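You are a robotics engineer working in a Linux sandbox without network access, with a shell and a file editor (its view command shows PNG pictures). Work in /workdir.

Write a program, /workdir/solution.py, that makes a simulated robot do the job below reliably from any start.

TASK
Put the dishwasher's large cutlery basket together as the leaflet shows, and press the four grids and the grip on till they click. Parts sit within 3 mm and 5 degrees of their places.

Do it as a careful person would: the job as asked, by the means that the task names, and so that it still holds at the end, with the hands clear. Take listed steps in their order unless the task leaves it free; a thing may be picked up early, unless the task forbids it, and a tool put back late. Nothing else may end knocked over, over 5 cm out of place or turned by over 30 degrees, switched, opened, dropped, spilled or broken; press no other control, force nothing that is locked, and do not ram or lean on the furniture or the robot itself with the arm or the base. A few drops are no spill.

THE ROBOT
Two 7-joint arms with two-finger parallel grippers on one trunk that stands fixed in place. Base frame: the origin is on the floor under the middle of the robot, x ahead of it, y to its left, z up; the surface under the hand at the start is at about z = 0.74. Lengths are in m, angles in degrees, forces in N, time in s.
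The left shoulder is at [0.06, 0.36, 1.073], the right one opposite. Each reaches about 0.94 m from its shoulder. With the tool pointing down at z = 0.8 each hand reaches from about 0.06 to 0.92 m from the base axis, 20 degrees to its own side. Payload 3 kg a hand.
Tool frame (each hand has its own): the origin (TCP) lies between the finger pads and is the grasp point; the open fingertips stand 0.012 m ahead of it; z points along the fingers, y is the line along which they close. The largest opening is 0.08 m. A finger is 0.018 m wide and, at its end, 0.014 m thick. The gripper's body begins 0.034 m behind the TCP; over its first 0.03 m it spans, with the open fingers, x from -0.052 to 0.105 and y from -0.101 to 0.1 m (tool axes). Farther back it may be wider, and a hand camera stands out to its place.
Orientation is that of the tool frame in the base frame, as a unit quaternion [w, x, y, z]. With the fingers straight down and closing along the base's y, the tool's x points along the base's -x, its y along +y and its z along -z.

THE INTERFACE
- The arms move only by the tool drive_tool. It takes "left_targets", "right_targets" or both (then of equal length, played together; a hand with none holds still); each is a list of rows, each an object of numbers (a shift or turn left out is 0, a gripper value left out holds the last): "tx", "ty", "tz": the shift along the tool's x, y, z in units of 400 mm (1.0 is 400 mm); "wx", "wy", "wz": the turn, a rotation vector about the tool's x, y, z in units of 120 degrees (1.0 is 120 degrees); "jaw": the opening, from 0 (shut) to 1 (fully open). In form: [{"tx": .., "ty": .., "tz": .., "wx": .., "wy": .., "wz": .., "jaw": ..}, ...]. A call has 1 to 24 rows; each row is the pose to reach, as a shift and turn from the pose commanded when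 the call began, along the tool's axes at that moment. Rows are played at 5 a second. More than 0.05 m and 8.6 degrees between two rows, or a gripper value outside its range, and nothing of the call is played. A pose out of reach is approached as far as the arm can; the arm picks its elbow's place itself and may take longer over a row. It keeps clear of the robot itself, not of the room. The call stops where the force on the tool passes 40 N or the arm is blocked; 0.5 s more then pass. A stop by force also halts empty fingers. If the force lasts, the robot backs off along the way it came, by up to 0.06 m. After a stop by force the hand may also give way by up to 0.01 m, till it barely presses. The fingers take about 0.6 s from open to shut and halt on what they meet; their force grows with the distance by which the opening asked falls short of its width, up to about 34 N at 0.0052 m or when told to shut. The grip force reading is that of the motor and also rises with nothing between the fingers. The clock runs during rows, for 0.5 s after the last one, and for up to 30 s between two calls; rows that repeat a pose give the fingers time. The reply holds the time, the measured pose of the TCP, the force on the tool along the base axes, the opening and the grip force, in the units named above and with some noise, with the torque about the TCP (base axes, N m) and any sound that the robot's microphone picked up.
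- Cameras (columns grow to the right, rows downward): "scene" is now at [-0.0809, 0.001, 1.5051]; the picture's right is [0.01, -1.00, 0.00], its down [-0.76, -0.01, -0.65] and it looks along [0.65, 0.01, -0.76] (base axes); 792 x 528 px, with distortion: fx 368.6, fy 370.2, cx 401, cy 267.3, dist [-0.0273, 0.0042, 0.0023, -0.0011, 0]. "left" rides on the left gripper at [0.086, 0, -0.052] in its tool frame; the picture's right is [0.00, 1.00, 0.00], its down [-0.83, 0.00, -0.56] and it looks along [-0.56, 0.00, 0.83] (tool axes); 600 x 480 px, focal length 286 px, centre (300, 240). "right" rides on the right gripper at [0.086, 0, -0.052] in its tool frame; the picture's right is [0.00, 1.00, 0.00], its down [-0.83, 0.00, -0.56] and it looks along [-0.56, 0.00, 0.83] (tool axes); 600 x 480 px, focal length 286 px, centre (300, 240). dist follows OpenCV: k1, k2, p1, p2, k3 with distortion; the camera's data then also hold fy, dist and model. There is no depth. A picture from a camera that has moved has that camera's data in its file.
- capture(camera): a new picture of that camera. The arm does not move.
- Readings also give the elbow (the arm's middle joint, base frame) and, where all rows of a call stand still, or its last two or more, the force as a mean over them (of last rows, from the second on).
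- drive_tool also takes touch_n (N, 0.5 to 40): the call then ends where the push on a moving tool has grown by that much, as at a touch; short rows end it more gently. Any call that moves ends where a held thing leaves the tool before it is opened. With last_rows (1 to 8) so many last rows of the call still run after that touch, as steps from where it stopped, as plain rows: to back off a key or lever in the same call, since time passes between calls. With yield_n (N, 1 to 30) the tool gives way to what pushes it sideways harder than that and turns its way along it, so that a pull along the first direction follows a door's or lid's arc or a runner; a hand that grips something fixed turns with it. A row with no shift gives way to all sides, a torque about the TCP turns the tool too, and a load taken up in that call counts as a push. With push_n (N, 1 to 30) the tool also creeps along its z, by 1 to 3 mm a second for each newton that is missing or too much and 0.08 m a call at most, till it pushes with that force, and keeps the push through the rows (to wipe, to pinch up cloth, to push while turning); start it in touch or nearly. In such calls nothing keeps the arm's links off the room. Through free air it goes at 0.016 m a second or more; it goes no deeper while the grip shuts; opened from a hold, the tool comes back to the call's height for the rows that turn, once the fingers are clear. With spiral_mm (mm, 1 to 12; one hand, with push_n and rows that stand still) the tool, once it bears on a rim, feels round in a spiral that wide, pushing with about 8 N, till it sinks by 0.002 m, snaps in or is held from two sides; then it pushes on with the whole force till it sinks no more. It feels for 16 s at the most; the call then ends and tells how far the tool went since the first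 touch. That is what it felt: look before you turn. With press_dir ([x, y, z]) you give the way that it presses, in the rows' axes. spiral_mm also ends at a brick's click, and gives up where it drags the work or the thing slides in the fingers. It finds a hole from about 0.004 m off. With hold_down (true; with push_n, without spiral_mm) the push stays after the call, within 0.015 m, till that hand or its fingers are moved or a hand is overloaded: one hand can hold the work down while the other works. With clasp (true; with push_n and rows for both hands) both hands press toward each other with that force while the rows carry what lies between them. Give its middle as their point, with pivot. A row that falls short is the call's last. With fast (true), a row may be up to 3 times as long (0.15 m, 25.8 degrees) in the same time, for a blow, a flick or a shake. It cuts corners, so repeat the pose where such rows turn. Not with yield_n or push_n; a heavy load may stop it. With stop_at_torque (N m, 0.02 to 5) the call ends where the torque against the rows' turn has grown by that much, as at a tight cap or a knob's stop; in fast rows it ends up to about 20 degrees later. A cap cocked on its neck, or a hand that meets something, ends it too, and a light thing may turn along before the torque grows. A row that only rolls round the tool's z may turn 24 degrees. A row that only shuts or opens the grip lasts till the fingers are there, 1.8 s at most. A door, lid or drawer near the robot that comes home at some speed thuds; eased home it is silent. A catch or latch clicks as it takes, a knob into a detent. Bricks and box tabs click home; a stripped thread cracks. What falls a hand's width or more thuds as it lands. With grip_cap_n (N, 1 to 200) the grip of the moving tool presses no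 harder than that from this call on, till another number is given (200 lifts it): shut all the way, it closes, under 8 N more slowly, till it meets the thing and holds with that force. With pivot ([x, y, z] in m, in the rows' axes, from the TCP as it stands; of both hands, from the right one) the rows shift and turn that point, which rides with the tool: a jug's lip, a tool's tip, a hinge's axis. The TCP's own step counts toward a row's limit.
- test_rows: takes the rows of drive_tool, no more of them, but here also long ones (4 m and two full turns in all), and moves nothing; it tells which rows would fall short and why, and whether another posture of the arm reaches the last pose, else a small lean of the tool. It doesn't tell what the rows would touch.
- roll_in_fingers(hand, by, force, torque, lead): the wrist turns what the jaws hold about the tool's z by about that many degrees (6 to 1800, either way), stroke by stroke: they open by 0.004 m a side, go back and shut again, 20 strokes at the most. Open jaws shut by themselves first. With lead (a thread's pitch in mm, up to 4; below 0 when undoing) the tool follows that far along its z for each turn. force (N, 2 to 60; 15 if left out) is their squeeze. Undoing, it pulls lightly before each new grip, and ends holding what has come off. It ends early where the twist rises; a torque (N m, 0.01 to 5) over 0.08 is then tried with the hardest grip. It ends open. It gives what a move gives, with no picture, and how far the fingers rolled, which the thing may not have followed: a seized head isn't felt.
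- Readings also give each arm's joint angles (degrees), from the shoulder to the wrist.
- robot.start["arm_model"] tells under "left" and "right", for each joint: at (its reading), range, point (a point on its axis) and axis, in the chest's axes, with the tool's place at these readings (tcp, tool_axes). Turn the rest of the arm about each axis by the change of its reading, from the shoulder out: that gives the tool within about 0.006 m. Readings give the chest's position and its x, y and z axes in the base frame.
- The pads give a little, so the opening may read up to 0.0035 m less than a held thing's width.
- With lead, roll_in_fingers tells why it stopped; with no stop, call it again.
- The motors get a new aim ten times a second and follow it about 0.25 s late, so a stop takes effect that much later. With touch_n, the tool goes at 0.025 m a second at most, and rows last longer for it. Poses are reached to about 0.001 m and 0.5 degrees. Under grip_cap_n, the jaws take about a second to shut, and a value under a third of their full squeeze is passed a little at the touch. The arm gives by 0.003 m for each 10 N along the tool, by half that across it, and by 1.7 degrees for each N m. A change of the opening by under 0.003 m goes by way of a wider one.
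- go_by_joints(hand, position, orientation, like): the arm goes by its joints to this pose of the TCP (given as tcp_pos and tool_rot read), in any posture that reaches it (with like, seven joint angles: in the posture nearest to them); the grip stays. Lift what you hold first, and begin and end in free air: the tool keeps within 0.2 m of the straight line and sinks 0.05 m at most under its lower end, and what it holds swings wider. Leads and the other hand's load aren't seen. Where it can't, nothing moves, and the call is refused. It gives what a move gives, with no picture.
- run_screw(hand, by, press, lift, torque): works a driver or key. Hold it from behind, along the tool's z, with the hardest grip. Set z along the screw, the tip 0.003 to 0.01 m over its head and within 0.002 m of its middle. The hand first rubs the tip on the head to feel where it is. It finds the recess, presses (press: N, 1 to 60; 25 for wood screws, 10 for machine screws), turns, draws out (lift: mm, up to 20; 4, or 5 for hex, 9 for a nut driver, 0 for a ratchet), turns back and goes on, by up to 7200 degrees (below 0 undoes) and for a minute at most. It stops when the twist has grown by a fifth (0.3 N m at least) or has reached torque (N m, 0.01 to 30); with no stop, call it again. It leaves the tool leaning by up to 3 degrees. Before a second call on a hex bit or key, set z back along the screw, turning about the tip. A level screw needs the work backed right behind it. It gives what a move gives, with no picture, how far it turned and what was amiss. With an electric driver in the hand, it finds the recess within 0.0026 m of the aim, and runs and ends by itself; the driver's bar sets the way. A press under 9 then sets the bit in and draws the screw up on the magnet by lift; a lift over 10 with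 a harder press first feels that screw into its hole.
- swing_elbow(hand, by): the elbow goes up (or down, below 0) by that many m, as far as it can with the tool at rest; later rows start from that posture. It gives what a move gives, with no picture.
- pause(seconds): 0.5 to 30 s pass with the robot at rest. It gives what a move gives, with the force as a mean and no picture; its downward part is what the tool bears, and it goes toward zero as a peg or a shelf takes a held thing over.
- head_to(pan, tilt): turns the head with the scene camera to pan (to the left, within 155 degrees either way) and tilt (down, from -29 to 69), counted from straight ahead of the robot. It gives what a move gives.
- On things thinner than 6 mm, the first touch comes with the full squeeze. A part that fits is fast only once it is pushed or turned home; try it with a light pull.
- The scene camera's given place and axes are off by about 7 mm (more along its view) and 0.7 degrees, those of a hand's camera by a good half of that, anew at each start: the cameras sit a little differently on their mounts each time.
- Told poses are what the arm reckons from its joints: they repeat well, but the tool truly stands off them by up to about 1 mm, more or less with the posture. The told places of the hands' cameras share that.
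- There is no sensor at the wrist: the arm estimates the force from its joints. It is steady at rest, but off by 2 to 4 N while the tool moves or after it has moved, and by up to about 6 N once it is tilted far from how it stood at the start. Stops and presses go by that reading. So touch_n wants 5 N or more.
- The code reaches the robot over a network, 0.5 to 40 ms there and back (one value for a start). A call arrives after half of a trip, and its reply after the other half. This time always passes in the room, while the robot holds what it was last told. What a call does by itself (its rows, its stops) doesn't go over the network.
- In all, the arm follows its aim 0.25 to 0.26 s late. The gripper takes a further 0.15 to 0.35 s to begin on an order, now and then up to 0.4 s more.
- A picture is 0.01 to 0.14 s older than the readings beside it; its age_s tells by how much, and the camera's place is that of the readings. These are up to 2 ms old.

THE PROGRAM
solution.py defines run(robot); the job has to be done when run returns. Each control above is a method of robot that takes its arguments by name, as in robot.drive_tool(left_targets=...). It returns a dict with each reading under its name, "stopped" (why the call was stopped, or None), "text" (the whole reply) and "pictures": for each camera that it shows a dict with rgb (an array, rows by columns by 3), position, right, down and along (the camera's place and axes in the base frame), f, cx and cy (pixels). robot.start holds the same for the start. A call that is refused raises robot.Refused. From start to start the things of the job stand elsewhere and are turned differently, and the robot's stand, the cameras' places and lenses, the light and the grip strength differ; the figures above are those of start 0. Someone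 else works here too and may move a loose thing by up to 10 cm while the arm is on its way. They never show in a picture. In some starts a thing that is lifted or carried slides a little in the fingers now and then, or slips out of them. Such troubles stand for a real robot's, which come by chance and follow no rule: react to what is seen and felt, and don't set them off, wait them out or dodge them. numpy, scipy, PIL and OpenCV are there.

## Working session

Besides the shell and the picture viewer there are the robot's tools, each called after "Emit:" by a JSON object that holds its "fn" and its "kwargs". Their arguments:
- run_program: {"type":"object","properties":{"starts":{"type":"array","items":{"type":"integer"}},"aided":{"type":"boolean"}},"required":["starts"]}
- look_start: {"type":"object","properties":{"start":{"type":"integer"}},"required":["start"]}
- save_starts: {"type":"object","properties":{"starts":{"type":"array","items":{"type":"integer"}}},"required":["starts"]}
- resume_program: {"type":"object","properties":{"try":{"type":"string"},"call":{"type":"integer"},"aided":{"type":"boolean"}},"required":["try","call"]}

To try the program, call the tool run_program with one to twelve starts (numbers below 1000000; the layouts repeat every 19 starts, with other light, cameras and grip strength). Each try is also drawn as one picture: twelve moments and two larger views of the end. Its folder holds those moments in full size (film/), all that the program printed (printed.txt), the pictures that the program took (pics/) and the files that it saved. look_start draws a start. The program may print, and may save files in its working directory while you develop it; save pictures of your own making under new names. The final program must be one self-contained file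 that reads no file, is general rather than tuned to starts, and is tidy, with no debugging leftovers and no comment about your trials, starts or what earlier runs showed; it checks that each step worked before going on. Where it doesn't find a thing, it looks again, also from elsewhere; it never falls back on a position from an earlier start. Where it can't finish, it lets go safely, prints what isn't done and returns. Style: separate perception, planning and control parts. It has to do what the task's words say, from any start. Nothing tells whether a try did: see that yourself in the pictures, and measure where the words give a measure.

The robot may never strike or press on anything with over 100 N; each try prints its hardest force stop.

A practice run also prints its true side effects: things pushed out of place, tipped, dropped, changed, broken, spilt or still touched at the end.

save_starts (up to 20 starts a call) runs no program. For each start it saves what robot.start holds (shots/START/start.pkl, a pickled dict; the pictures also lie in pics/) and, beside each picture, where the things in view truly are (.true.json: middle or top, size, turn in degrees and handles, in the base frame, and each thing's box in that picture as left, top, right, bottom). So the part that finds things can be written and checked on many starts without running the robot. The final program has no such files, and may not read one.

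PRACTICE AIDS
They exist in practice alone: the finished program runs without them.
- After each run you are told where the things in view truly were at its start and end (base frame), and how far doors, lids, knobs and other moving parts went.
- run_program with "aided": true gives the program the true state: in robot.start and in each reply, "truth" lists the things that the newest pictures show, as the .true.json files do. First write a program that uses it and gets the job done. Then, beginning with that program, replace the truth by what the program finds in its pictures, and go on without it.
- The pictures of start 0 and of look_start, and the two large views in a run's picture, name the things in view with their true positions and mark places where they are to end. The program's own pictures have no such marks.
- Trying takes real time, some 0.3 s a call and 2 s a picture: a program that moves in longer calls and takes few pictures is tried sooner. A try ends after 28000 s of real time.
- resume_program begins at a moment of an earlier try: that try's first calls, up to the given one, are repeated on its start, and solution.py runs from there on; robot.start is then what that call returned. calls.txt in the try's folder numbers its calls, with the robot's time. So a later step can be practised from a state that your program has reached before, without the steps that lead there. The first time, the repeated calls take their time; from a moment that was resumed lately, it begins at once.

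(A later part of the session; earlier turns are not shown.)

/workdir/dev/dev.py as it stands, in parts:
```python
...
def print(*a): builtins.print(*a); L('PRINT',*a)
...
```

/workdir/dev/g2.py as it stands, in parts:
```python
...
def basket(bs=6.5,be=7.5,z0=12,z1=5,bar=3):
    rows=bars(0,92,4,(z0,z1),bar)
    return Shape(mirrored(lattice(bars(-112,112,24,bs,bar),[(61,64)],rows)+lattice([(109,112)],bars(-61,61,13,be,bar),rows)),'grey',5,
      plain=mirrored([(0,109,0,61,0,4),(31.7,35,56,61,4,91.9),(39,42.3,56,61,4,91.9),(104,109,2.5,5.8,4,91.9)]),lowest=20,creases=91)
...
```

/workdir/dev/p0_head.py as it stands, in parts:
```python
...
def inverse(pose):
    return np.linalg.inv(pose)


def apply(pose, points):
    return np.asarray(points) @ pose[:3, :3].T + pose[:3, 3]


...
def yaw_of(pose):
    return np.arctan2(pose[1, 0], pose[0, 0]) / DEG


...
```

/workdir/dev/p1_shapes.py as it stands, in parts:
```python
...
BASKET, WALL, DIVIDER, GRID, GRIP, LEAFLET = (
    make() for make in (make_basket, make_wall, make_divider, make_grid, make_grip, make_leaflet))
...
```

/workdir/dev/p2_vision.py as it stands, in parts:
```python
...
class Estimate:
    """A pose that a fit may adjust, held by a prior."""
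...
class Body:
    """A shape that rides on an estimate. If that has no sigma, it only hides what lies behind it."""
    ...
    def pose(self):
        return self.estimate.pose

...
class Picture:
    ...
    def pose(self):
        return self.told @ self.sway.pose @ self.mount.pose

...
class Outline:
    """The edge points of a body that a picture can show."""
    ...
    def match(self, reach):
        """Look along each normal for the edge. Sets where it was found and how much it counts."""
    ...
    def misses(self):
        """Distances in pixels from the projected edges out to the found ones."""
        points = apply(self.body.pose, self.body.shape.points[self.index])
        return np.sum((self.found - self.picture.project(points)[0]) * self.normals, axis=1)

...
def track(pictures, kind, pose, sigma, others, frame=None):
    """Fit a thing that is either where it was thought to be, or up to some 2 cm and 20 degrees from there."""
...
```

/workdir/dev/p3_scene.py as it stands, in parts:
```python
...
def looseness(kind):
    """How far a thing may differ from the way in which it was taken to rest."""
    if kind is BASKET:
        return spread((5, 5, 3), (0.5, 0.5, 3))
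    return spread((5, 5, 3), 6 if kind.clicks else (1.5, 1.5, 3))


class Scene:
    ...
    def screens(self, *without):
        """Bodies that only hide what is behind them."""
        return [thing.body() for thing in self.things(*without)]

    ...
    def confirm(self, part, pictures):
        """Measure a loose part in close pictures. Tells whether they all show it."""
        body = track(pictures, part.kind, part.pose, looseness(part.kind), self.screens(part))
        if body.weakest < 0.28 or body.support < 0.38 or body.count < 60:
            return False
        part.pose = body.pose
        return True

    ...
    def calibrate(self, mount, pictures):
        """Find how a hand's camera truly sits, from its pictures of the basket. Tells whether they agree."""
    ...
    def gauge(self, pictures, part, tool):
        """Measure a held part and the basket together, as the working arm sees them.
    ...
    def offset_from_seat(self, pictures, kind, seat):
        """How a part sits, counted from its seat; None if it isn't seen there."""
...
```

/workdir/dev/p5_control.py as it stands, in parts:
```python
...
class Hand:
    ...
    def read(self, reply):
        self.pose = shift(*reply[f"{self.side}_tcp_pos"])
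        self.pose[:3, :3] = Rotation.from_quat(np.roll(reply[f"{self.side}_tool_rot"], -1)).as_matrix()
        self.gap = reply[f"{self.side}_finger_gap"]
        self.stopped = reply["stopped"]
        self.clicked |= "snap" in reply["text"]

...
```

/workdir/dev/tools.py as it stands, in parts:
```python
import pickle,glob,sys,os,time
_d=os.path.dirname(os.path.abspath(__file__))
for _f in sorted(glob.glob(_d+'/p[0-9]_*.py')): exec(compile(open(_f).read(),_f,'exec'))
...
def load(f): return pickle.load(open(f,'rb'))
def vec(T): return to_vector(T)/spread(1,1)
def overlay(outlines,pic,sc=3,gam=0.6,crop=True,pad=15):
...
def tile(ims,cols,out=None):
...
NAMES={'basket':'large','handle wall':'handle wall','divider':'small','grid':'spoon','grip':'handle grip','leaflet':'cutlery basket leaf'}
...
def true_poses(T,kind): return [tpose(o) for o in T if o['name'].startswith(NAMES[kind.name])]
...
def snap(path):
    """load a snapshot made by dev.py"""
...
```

```bash
cd /workdir/dev; ls ../runs/014_start10 | head -60; cat ../runs/014_start10/log.txt | head -60 | cut -c1-220
cat > /tmp/b1.py <<'E'
exec(open('/workdir/dev/tools.py').read().replace("os.path.abspath(__file__)","'/workdir/dev/x'"))
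_,S,m,pics=snap('014_start10/s011')
ims=[]
for p in pics:
    body = track([p], BASKET, S.basket.pose, looseness(BASKET), S.screens(S.basket))
    print(vec(inverse(S.basket.pose)@body.pose),body.support,body.count)
    o=Outline(p,body,[body,*S.screens(S.basket)]); o.match(1.5); o.left_over=o.misses()
    ims.append(overlay([o],p,3,pad=20))
tile(ims,2,'b1')
E
python3 /tmp/b1.py
```

```text
c002_right.png
c004_right.png
c007_right.png
c009_right.png
c011_right.png
c013_right.png
c015_left.png
c017_right.png
c020_right.png
c022_right.png
c024_right.png
c026_left.png
c028_right.png
c031_right.png
c033_right.png
c035_right.png
c037_left.png
c039_right.png
c041_right.png
c043_right.png
c045_right.png
c047_right.png
c049_right.png
c051_right.png
c056_left.png
calls.txt
film
film.png
log.txt
pics
printed.txt
s002_detect_basket.pkl
s002_detect_leaflet.pkl
s011_calibrate.pkl
s013_detect_basket.pkl
s015_detect_basket.pkl
s024_calibrate.pkl
s026_detect_basket.pkl
s035_calibrate.pkl
s037_detect_basket.pkl
s039_detect_basket.pkl
s047_calibrate.pkl
s049_detect_basket.pkl
s056_detect_basket.pkl
solution.py
truth002.pkl
truth004.pkl
truth007.pkl
truth009.pkl
truth011.pkl
truth013.pkl
truth015.pkl
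truth017.pkl
truth020.pkl
truth022.pkl
truth024.pkl
truth026.pkl
truth028.pkl
truth031.pkl
truth033.pkl
   1 r t=2 n=6 p=[ 436.6 -119.  1063.4] y=10 l=10 F=[-1. -2. -2.] g=80.1 
   2 pic right
  > detect 1.7s leaflet
        leaflet [896.3  -6.7 742.8] yaw -89.7 lean 30.5 
      track leaflet [-0.04 -0.58 -0.08 -0.02  0.02 -0.04] 0.57/0.57/103
  > detect 9.4s basket
        basket [754.3   6.7 742.2] yaw 96.2 lean 0.6 err [-0.3  0.6  2.2] -0.8
   3 r t=15 n=8 p=[ 651.4 -193.2 1036.4] y=30 l=10 F=[-2. -1. -2.] g=80.1 
   4 pic right
   5 l t=18 n=13 p=[ 380.1  520.1 1079.7] y=15 l=0 F=[ 0. -1. -0.] g=80.1 
   6 r t=21 n=10 p=[719.9  98.1 942.4] y=-20 l=10 F=[-2. -3. -2.] g=80.1 
   7 pic right
   8 r t=23 n=10 p=[649.8 -52.8 925.1] y=30 l=20 F=[-2. -1. -2.] g=80.1 
   9 pic right
   10 r t=26 n=10 p=[817.7 -74.6 942.1] y=80 l=10 F=[-2. -2. -2.] g=80.1 
   11 pic right
      track basket [ 3.19 -0.35  1.75 -0.19 -0.1   0.32] 0.32/0.32/355
      track basket [ 0.77  4.39  3.69  0.49 -0.58  0.48] 0.47/0.47/685
      track basket [ 0.78 -5.24  1.45  0.26 -0.07 -0.1 ] 0.25/0.25/366
      track basket [-4.02 -2.91  4.43  0.05 -0.36 -0.4 ] 0.48/0.48/568
  > calibrate 1.6s False [0. 0. 0. 0. 0. 0.] 0.25/0.25/263 basket [753.2   3.3 740. ] yaw 96.3 lean 0.0 err [-1.8 -2.7  0. ] -0.7
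PRINT Trying again: the right camera's views of the basket don't agree.
   12 r t=31 n=10 p=[ 553.7 -133.6 1062.1] y=30 l=10 F=[-3. -1. -3.] g=80.1 
   13 pic right
  > detect 7.3s basket
   14 l t=41 n=12 p=[ 577.4  195.7 1063.8] y=-40 l=10 F=[ 1. -0. -2.] g=80.1 
   15 pic left
  > detect 9.2s basket
        basket [751.2  11.9 741.9] yaw 95.4 lean 0.4 err [-4.1  6.   1.9] -1.6
   16 r t=52 n=5 p=[ 648.4 -186.  1037.6] y=30 l=10 F=[-1. -2. -0.] g=80.1 
   17 pic right
   18 l t=55 n=12 p=[ 379.4  520.2 1080.7] y=15 l=0 F=[ 0. -2. -1.] g=80.1 
   19 r t=58 n=10 p=[714.7 104.7 944.6] y=-20 l=10 F=[-2. -2. -0.] g=80.1 
   20 pic right
   21 r t=60 n=10 p=[647.1 -48.7 924.6] y=30 l=20 F=[-1. -2. -2.] g=80.1 
   22 pic right
   23 r t=63 n=10 p=[814.5 -67.9 942.3] y=80 l=10 F=[-1. -1. -2.] g=80.1 
   24 pic right
      track basket [-2.75 -2.    2.74  0.18  0.61  0.31] 0.39/0.39/443
      track basket [-2.01 -0.49  1.39 -0.49  0.85 -0.42] 0.34/0.34/497
      track basket [ 0.36 -4.05  1.43 -0.59  0.76 -0.95] 0.25/0.25/345
      track basket [-3.15 -1.45  5.18  0.25  1.41  1.86] 0.36/0.36/407
  > calibrate 2.0s False [0. 0. 0. 0. 0. 0.] 0.21/0.21/238 basket [751.2  11.9 740. ] yaw 95.4 lean 0.0 err [-3.8  5.9  0. ] -1.6
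PRINT Trying again: the right camera's views of the basket don't agree.
   25 l t=68 n=12 p=[ 415.6  138.2 1063.3] y=-10 l=10 F=[ 0. -0. -1.] g=80.1 
   26 pic left
  > detect 9.6s basket
        basket [738.   12.9 743.5] yaw 97.7 lean 0.5 err [-16.9   7.2   3.5] 0.7
   27 r t=80 n=9 p=[ 635.1 -183.1 1038. ] y=30 l=10 F=[-2. -1. -0.] g=80.1 
   28 pic right
   29 l t=83 n=12 p=[ 381.4  521.2 1080.5] y=15 l=0 F=[-0. -1. -0.] g=80.1 
   30 r t=85 n=10 p=[701.4 105.9 944.3] y=-20 l=10 F=[ 1. -4. -3.] g=80.1 
   31 pic right
   32 r t=88 n=10 p=[634.3 -47.5 924.2] y=30 l=20 F=[-2. -2. -2.] g=80.1 
   33 pic right
   34 r t=91 n=10 p=[801.  -68.3 942.9] y=80 l=10 F=[-0. -2. -4.] g=80.1 
   35 pic right
      track basket [ -5.7  -15.26   2.08   0.15   0.04  -1.42] 0.39/0.39/402
      track basket [-7.38 -9.92 -5.22 -0.09 -0.13 -0.63] 0.38/0.38/546
      track basket [ -9.99 -15.78   2.33  -0.04  -0.63  -0.62] 0.37/0.37/518
[ 3.19 -0.35  1.75 -0.19 -0.1   0.32] 0.3233151183970856 355
[ 0.77  4.39  3.69  0.49 -0.58  0.48] 0.46535326086956524 685
[-1.55 -0.09  3.04 -0.01 -0.56  0.67] 0.35372714486638535 503
[-3.41  2.11  4.22  0.76 -0.5  -0.04] 0.44285714285714284 527
```

View /workdir/pics/b1.png

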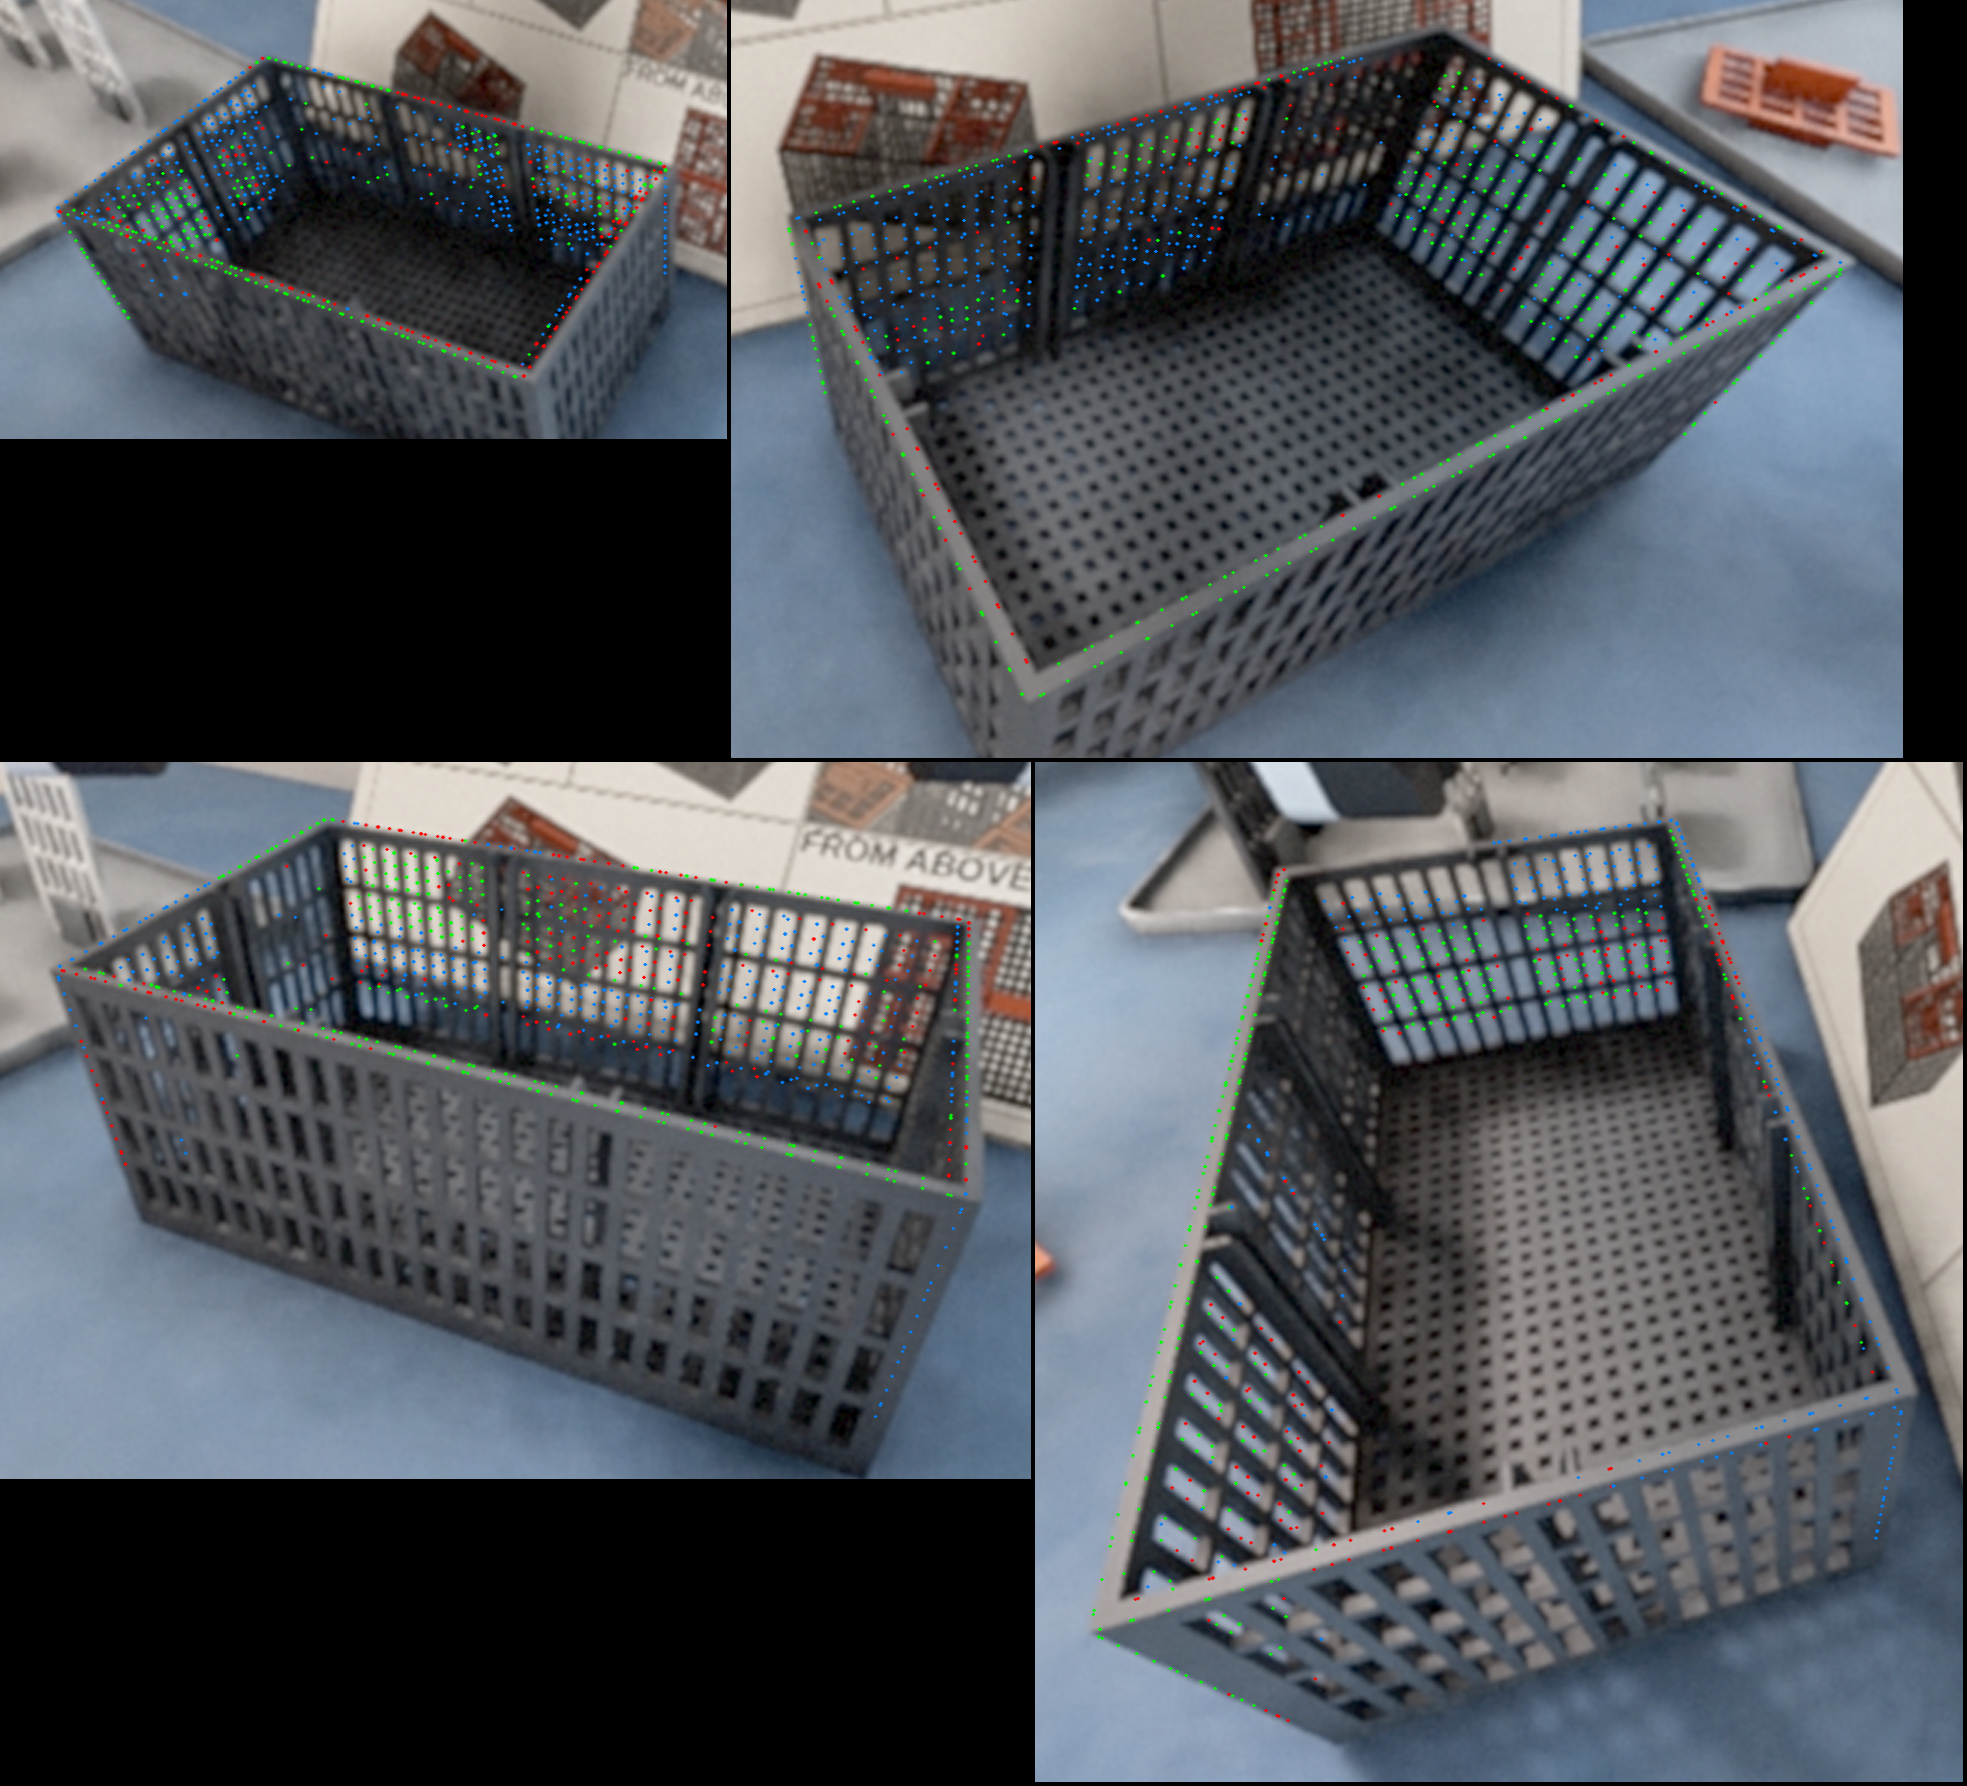

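```bash
cd /workdir/dev; grep -A3 -- '--- 10' ../truths.txt; grep 'large' ../truths.txt | awk '{print $6,$7,$8}' | sort | uniq -c
cat > /tmp/b2.py <<'E'
exec(open('/workdir/dev/tools.py').read().replace("os.path.abspath(__file__)","'/workdir/dev/x'"))
_,S,m,pics=snap('014_start10/s011')
T=load('/workdir/runs/014_start10/truth011.pkl'); tp=true_poses(T,BASKET)[0]
print(pics[0].focal,pics[0].centre,pics[0].dist,tp[:3,3],yaw_of(tp))
ims=[]
for p in pics:
    body=Body(BASKET.shape,Estimate(tp,looseness(BASKET)))
    o=Outline(p,body,[body,*S.screens(S.basket)]); o.match(1.5); o.left_over=o.misses()
    ims.append(overlay([o],p,2,pad=20))
tile(ims,2,'b1')
E
python3 /tmp/b2.py
```

```text
--- 10
   large cutlery  [0.755, 0.006, 0.786] [0.224, 0.128, 0.092] 97.0 0 [0.74, 0.832] 
   handle wall    [0.611, 0.357, 0.808] [0.217, 0.014, 0.128] -94.0 0 [0.744, 0.872] 
   small divider  [0.709, 0.405, 0.788] [0.058, 0.003, 0.088] -94.0 0 [0.744, 0.832] 
     19 [0.224, 0.128, 0.092]
[286.5 286.5] [299.5 239.5] [0. 0. 0. 0. 0.] [0.76 0.01 0.74] 97.0
```

View /workdir/pics/b1.png

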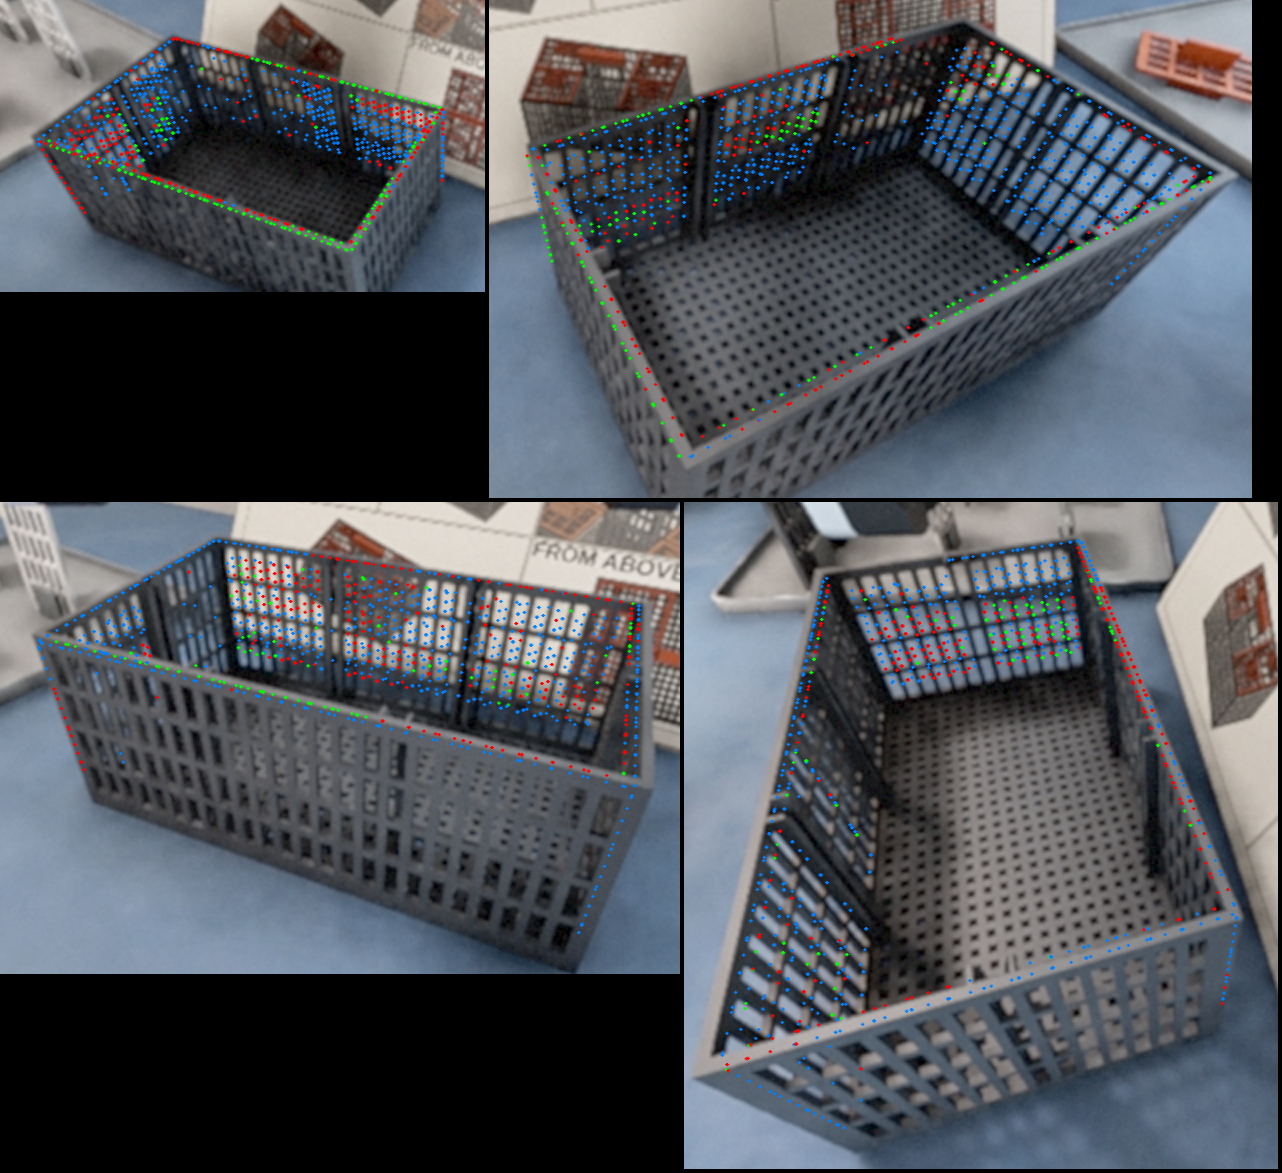

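```bash
cd /workdir/dev; sed -n '/== step 1/,$p' ../runs/014_start12/log.txt | cut -c1-230 | head -80; grep -l test_rows *.py; grep -rh -A3 "fall short" ../runs/00*/printed.txt | cut -c1-300 | head -12
```

```text
== step 1 divider call 42 real 154 cpu 31
   43 l t=106 n=14 p=[ 433.1  398.4 1062.9] y=0 l=10 F=[-0.  2.  2.] g=80.1 
   44 pic left
  > detect 5.5s divider
        divider [715.1 463.8 745. ] yaw 85.0 lean 1.0 err [ 0.4 -0.5  1. ] 1.0
        divider [730.  575.3 743. ] yaw 85.3 lean 0.5 err [ 4.7  2.1 -1. ] 1.3
        divider [810.8 453.6 743.8] yaw 84.6 lean 0.2 err [ 2.7 -0.6 -0.2] 0.6
        divider [825.5 564.7 742.2] yaw 129.5 lean 0.3 err [ 6.7  0.6 -1.8] 45.5
   45 l t=115 n=11 p=[672.9 622.8 942.5] y=-40 l=5 F=[-2.  1. -0.] g=80.1 
   46 pic left
      track divider [-2.91  4.57  1.4   0.01  0.64 -1.62] 0.78/0.78/277
  > confirm 0.1s True divider [725.2 572.8 744.3] yaw 83.7 lean 0.4 err [-0.1  0.   0.3] -0.3
   47 l t=118 n=10 p=[724.8 572.8 891.9] y=-96 l=28 F=[-1.  1.  0.] g=80.1 
   48 pic left
      track divider [-0.24 -0.24 -0.74  0.27 -0.1   0.09] 0.78/0.77/384
  > confirm 0.2s True divider [725.4 572.5 743.6] yaw 83.7 lean 0.2 err [ 0.4 -0.4 -0.4] -0.3
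   49 l t=120 n=2 p=[725.8 572.5 875.2] y=-96 l=28 F=[-1.  1.  0.] g=23.0 
   50 l t=122 n=9 p=[725.7 573.4 830.1] y=-96 l=28 F=[-2.  1.  1.] g=23.0 T8
   51 l t=123 n=1 p=[725.5 573.5 830.3] y=-96 l=28 F=[-2.  2. -0.] g=2.5 
   52 l t=124 n=3 p=[725.3 573.2 871. ] y=-96 l=28 F=[-2.  0. -0.] g=2.5 
   53 r t=129 n=19 p=[ 379.6 -519.6 1080.1] y=-15 l=0 F=[-0.  1. -1.] g=80.1 
   54 l t=134 n=22 p=[793.4 184.1 977. ] y=22 l=28 F=[ 1. -1.  1.] g=2.5 
   55 r t=138 n=19 p=[ 715.3  -27.6 1033.6] y=70 l=25 F=[-2. -2. -2.] g=80.1 
   56 pic right
   57 pic left
      track basket [-0.3   0.63 -0.15 -0.02  0.09 -0.03] 0.42/0.42/236
      track divider [-0.69 -0.41  2.14  0.   -0.2   0.68] 0.55/0.54/129
  > gauge 0.5s True 0.53/0.43/680 0.56/0.56/133 sway [ 0.85 -0.31 -0.16 -0.09 -0.07  0.13]
        basket [749.9 207.8 740. ] yaw 111.6 lean 0.0 err [-1.1  0.8  0. ] -0.4
        divider [795.9 185.3 891.4] yaw -157.8 lean 0.3 err [2.2 0.3 0.4] 0.2
  > enter correction [-3.18 -0.87  1.73 -0.3   0.38 -0.47]
   58 l t=142 n=12 p=[789.8 183.1 926.1] y=21 l=29 F=[-0.  1.  2.] g=2.5 T8
   59 l t=144 n=15 p=[789.5 184.5 917.6] y=21 l=29 F=[-0.  2.  1.] g=2.5 T8 stopped in row 5 (left hand): the force on the tool changed by as much as was asked; the commanded pose now lies on the row's line, as far along as th
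  > enter divider False [-42.11   1.08 -77.11  -0.05   0.03  -0.2 ]
   60 l t=145 n=2 p=[789.3 183.9 933.2] y=21 l=29 F=[0. 0. 1.] g=2.5 
   61 l t=146 n=2 p=[790.3 183.8 932.3] y=21 l=29 F=[-0.  2.  1.] g=2.5 
   62 r t=147 n=3 p=[ 753.7  -37.5 1036.2] y=80 l=25 F=[-3. -1. -2.] g=80.1 
   63 pic right
   64 pic left
      track basket [-11.87   0.73  -1.1    0.26   0.16   0.76] 0.36/0.36/189
  > gauge 0.4s False 0.36/0.36/189 sway [0. 0. 0. 0. 0. 0.]
        basket [749.9 207.8 740. ] yaw 111.6 lean 0.0 err [-1.1  0.8  0. ] -0.4
        divider [793.5 185.1 846.8] yaw -158.8 lean 0.1 err [3.4 1.1 0.8] 0.2
   65 r t=149 n=10 p=[ 664.3    5.8 1014.1] y=66 l=28 F=[ 0.  0. -5.] g=80.1  right hand out of reach, approached as far as the arm can: row 4 (row 4: the arm would meet the other arm; short by 0.032 m and 4.0 degrees)
PRINT Trying again: the right hand didn't get through: it fell short.
== step 1 divider call 65 real 230 cpu 39
   66 l t=150 n=4 p=[789.5 184.1 978.1] y=21 l=28 F=[0. 2. 1.] g=2.5 
   67 r t=151 n=4 p=[ 754.1  -37.5 1034.7] y=80 l=25 F=[-1. -1. -1.] g=80.1 
   68 pic right
   69 pic left
      track basket [-1.76 -1.01 -0.99 -0.27 -0.32  0.33] 0.34/0.34/191
  > gauge 0.5s False 0.29/0.29/157 sway [0. 0. 0. 0. 0. 0.]
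        basket [749.9 207.8 740. ] yaw 111.6 lean 0.0 err [-1.1  0.8  0. ] -0.4
        divider [792.2 185.3 892.5] yaw -158.3 lean 0.2 err [3.4 1.3 0.5] 0.7
   70 r t=155 n=13 p=[ 370.5   53.1 1021. ] y=10 l=20 F=[ 0. -1. -0.] g=80.1 
   71 pic right
  > detect 7.5s basket
        basket [741.8 206.4 742. ] yaw 110.0 lean 0.5 err [-9.4 -0.2  2. ] -2.0
   72 l t=164 n=3 p=[781.2 180.6 977.3] y=20 l=29 F=[0. 1. 2.] g=2.5 
   73 r t=167 n=11 p=[709.8 -20.4 980.4] y=70 l=35 F=[-2. -1. -2.] g=80.1 
   74 pic right
   75 pic left
      track basket [ 6.83 -0.53  2.41  0.06  0.39  2.98] 0.30/0.30/155
  > gauge 0.5s False 0.27/0.27/114 sway [0. 0. 0. 0. 0. 0.]
        basket [741.8 206.4 740. ] yaw 110.0 lean 0.0 err [-9.2 -0.6  0. ] -2.0
        divider [784.5 181.7 891.8] yaw -159.8 lean 0.2 err [3.4 0.7 0.8] 0.2
   76 r t=170 n=12 p=[437.1  49.6 968.2] y=-0 l=30 F=[ 2. -1. -1.] g=80.1 
   77 pic right
  > detect 7.7s basket
        basket [748.7 207.5 738.5] yaw 111.8 lean 0.3 err [-2.2  0.2 -1.5] -0.2
   78 l t=179 n=3 p=[788.8 184.4 977.3] y=21 l=28 F=[0. 1. 2.] g=2.5 
   79 r t=182 n=13 p=[ 753.2  -35.9 1035.1] y=80 l=25 F=[-1. -2.  0.] g=80.1 
   80 pic right
   81 pic left
      track basket [-11.92  -0.34  -0.75   0.26   0.12   0.48] 0.35/0.35/208
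  > gauge 0.5s False 0.35/0.35/208 sway [0. 0. 0. 0. 0. 0.]
        basket [748.7 207.5 740. ] yaw 111.8 lean 0.0 err [-2.3  0.5  0. ] -0.2
        divider [791.7 185.6 891.7] yaw -158.5 lean 0.1 err [2.8 0.6 0.7] 0.5
   82 r t=185 n=9 p=[ 553.6 -132.6 1063.6] y=30 l=10 F=[-1. -2. -3.] g=80.1 
   83 pic right
e3.py
{'stopped': None, 'text': 'left hand would fall short: row 2, 3 (row 2: joint 7 at its end (1 is at the shoulder); short by 0.09 m and 19.0 degrees; another posture of the arm reaches the last pose)', 'left hand would fall short': 'row 2, 3 (row 2: joint 7 at its end (1 is at the shoulder); short by
{'stopped': None, 'text': 'every row is in reach', 'every row is in reach': '', 'truth': [{'name': 'large cutlery basket', 'centre': [0.533, 0.048, 0.786], 'size': [0.224, 0.128, 0.092], 'yaw': -33.0, 'tilt': 0, 'foot_top_z': [0.74, 0.832]}, {'name': 'handle wall', 'centre': [0.534, 0.379, 0.808], '
left t 32.7 err [ 0.9 -0.6  0.2] 0.27 F [2.3, -1.0, 2.5] gap 0.0325 None
left t 33.6 err [-0.1  0.3  0.2] 0.41 F [-0.3, -1.0, 0.0] gap 0.0325 None
```

```bash
cd /workdir/dev; mkdir -p old3; cp p[0-9]_*.py old3/; cat t_det.py; cat > t_snap.py <<'E'
# replay snapshots: python3 t_snap.py KIND RUN...
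exec(open('/workdir/dev/tools.py').read())
def terr(kind,pose,T):
    c=apply(pose,kind.shape.bounds.mean(0)); T=[o for o in T if o['name'].startswith(NAMES[kind.name]) and 'centre' in o and 'yaw' in o]
    if not T: return None
    o=min(T,key=lambda o:np.linalg.norm(c-o['centre']))
    return np.r_[(c-o['centre'])*1000,(yaw_of(pose)-o['yaw']+90)%180-90]
_fit=fit; _last=[]
def fit(pictures,bodies,*a):
    o=_fit(pictures,bodies,*a); _last[:]=[b for b in bodies if b.estimate.sigma is not None]; return o
_track=track; _tr=[]
def track(*a,**k):
    b=_track(*a,**k); _tr.append(b); return b
def q(bs): return ' '.join('%.2f/%.2f/%d'%(b.support,b.weakest,b.count) for b in bs)
def f1(a): return '['+' '.join('%4.1f'%x for x in a)+']'
what=sys.argv[1]
for run in sys.argv[2:]:
    for f in sorted(glob.glob('/workdir/runs/%s/s*_%s*.pkl'%(run,what)) if '/' not in run else glob.glob('/workdir/runs/%s*_%s*.pkl'%(run,what))):
        name,S,*a=snap(f); n=os.path.basename(f)[1:4]; d=os.path.dirname(f); _tr.clear(); t=time.time()
        T=load(d+'/truth%s.pkl'%n) if os.path.exists(d+'/truth%s.pkl'%n) else None
        if name=='calibrate':
            r=S.calibrate(*a); s='%s %s | %s | %s %s'%(r,f1(vec(a[0].pose)),q(_tr),q(_last),f1(terr(BASKET,S.basket.pose,T)) if T else '')
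        if name=='confirm':
            r=S.confirm(*a); s='%s %s %s %s'%(r,a[0].kind.name,q(_tr),f1(terr(a[0].kind,a[0].pose,T)) if T else '')
        if name=='gauge':
            p0=a[1].pose; r=S.gauge(*a); s='%s %s %s moved %s'%(r is not None,a[1].kind.name[-7:],q(_last),f1(vec(inverse(p0)@a[1].pose)[[0,2,4]]))
            if T and r is not None:
                e=terr(a[1].kind,a[1].pose,T)-terr(BASKET,r,T); e[:3]=a[1].pose[:3,:3].T@e[:3]; s+=' rel err '+f1(e)
        if name=='offset_from_seat':
            r=S.offset_from_seat(*a); s=str(None if r is None else f1(vec(r)))
        print(os.path.basename(d)[-7:],n,'%.1fs'%(time.time()-t),s,flush=True)
E
python3 t_snap.py gauge 014_start1 014_start12 | cut -c1-150
```

```text
from tools import *
_ff=fitted_from; Q={}
def fitted_from(*a):
    b=_ff(*a); Q[id(b.pose)]=b; return b
import tools; tools.fitted_from=fitted_from
for i in map(int,sys.argv[1:]):
    T=truths(i); S=Scene(); P={n:survey_pic(i,n) for n in ('r0','l0','r1')}; out=[]; t=time.time()
    for kind,n,N in ((LEAFLET,'r1',1),(BASKET,'r1',1),(WALL,'l0',1),(DIVIDER,'l0',4),(GRID,'r0',4),(GRIP,'r0',1)):
        f=S.detect(P[n],kind); tp=true_poses(T,kind) if kind is not LEAFLET else [load('/workdir/dev/leaf/leaf%d.pkl'%i)]
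        txt=kind.name.split()[-1][:4]+':'
        for x in f[:N+1]:
            e=min(np.linalg.norm((x.pose-q)[:2,3])+.001*abs((yaw_of(x.pose)-yaw_of(q)+90)%180-90) for q in tp); b=Q[id(x.pose)]
            txt+=' %s%d/%d'%('' if e<.02 else 'X',b.support*100,b.count)
        out.append(txt)
        if kind is LEAFLET: S.leaflet=f[0] if f else None
        elif kind is BASKET: S.basket=f[0] if f else Thing(BASKET,tp[0])
        elif kind is GRID: S.loose=f[:N]
    print(i,'%.0fs'%(time.time()-t),*out,flush=True)
_start1 042 0.8s True le wall 0.80/0.77/1505 0.93/0.68/586 moved [ 0.5 -0.5  0.3] rel err [ 0.7  0.8 -0.4 -0.4]
_start1 063 0.8s True divider 0.79/0.79/1938 0.71/0.33/232 moved [ 0.6 -1.2 -0.2] rel err [-0.0 -0.3  0.4 -0.2]
_start1 082 0.8s True divider 0.77/0.75/1741 0.74/0.62/361 moved [ 2.9 -0.6  0.9] rel err [ 3.6  1.3  0.1 -0.6]
_start1 088 0.8s True divider 0.80/0.78/1746 0.49/0.36/180 moved [-2.6 -0.1  2.7] rel err [ 3.2  0.3  0.0  0.5]
_start1 094 0.8s True divider 0.79/0.76/1735 0.71/0.52/344 moved [ 2.9  0.6 -3.5] rel err [ 2.7 -0.0  0.5 -0.6]
_start1 097 0.8s True divider 0.80/0.77/1744 0.69/0.52/336 moved [-0.1 -0.1 -0.2] rel err [ 3.5  0.4  0.8 -0.1]
_start1 103 0.8s True divider 0.80/0.78/1741 0.72/0.56/354 moved [-0.2 -0.3  0.5] rel err [ 3.2  0.6  0.6 -0.1]
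_start1 121 0.8s True divider 0.74/0.70/1917 0.66/0.50/328 moved [ 2.7  0.7  1.0] rel err [ 3.5  0.1  0.4 -0.4]
_start1 141 0.8s True divider 0.79/0.73/1937 0.71/0.58/378 moved [-2.3 -0.4 -1.9] rel err [-3.1 -0.4 -0.0 -0.6]
_start1 147 0.7s True divider 0.82/0.76/1919 0.52/0.41/185 moved [ 0.7  0.1 -1.0] rel err [-3.6 -0.8  0.8  0.6]
_start1 153 0.8s True divider 0.83/0.77/1956 0.74/0.58/350 moved [-1.3 -0.0  2.1] rel err [-2.9 -1.1 -0.1 -0.5]
_start1 159 0.8s True divider 0.82/0.76/1896 0.59/0.52/205 moved [-0.8  0.1  0.0] rel err [-3.4 -0.4  0.2  0.7]
_start1 165 0.8s True divider 0.80/0.74/1992 0.74/0.62/387 moved [ 1.4  0.2 -1.3] rel err [-3.3 -1.4  0.2 -0.5]
_start1 171 0.8s True divider 0.82/0.77/1928 0.62/0.56/218 moved [-0.7 -0.6  0.8] rel err [-3.4  0.1  0.0  0.6]
_start1 177 0.8s True divider 0.81/0.75/1927 0.60/0.53/217 moved [-0.1  0.6  0.4] rel err [-3.4 -0.1  0.4 -0.1]
_start1 183 0.7s True divider 0.80/0.73/1878 0.58/0.31/275 moved [ 3.8 -0.5 -0.5] rel err [ 0.4 -0.9 -0.2 -0.5]
_start1 207 0.7s True grid 0.67/0.57/961 0.81/0.81/280 moved [ 1.3 -5.1 -1.5] rel err [-0.1 -0.1 -1.6 -0.5]
_start1 210 0.7s True grid 0.67/0.58/947 0.83/0.82/275 moved [-0.1  0.5  0.2] rel err [-0.2  0.0 -1.8  0.1]
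_start1 227 0.7s True grid 0.66/0.58/644 0.85/0.75/303 moved [ 0.8 -3.5  0.9] rel err [-0.2 -0.1 -1.6  0.3]
_start1 244 0.9s True grid 0.77/0.72/945 0.67/0.56/236 moved [ 0.6  0.6 -0.5] rel err [-0.8 -0.9 -0.9  0.1]
_start1 263 0.8s True grid 0.64/0.55/459 0.54/0.53/204 moved [-0.7  0.6  0.2] rel err [ 0.1 -0.1 -1.2 -0.3]
_start1 296 0.6s True grip 0.62/0.47/683 0.80/0.69/84 moved [ 0.1 -0.1 -0.8] rel err [-1.0 -0.2 -0.1 -0.2]
start12 038 0.8s True le wall 0.60/0.52/872 0.83/0.41/412 moved [-2.1 -0.9  0.1] rel err [-0.0 -0.8 -0.0 -0.3]
start12 057 0.6s True divider 0.53/0.43/680 0.56/0.56/133 moved [-2.1  1.1 -0.3] rel err [-2.9  1.6  0.3  0.6]
start12 064 0.5s False divider 0.36/0.36/189 moved [ 0.0  0.0 -0.0]
start12 069 0.5s False divider 0.29/0.29/157 moved [ 0.0  0.0 -0.0]
start12 075 0.5s False divider 0.27/0.27/114 moved [ 0.0  0.0  0.0]
start12 081 0.6s False divider 0.35/0.35/208 moved [-0.0  0.0 -0.0]
```

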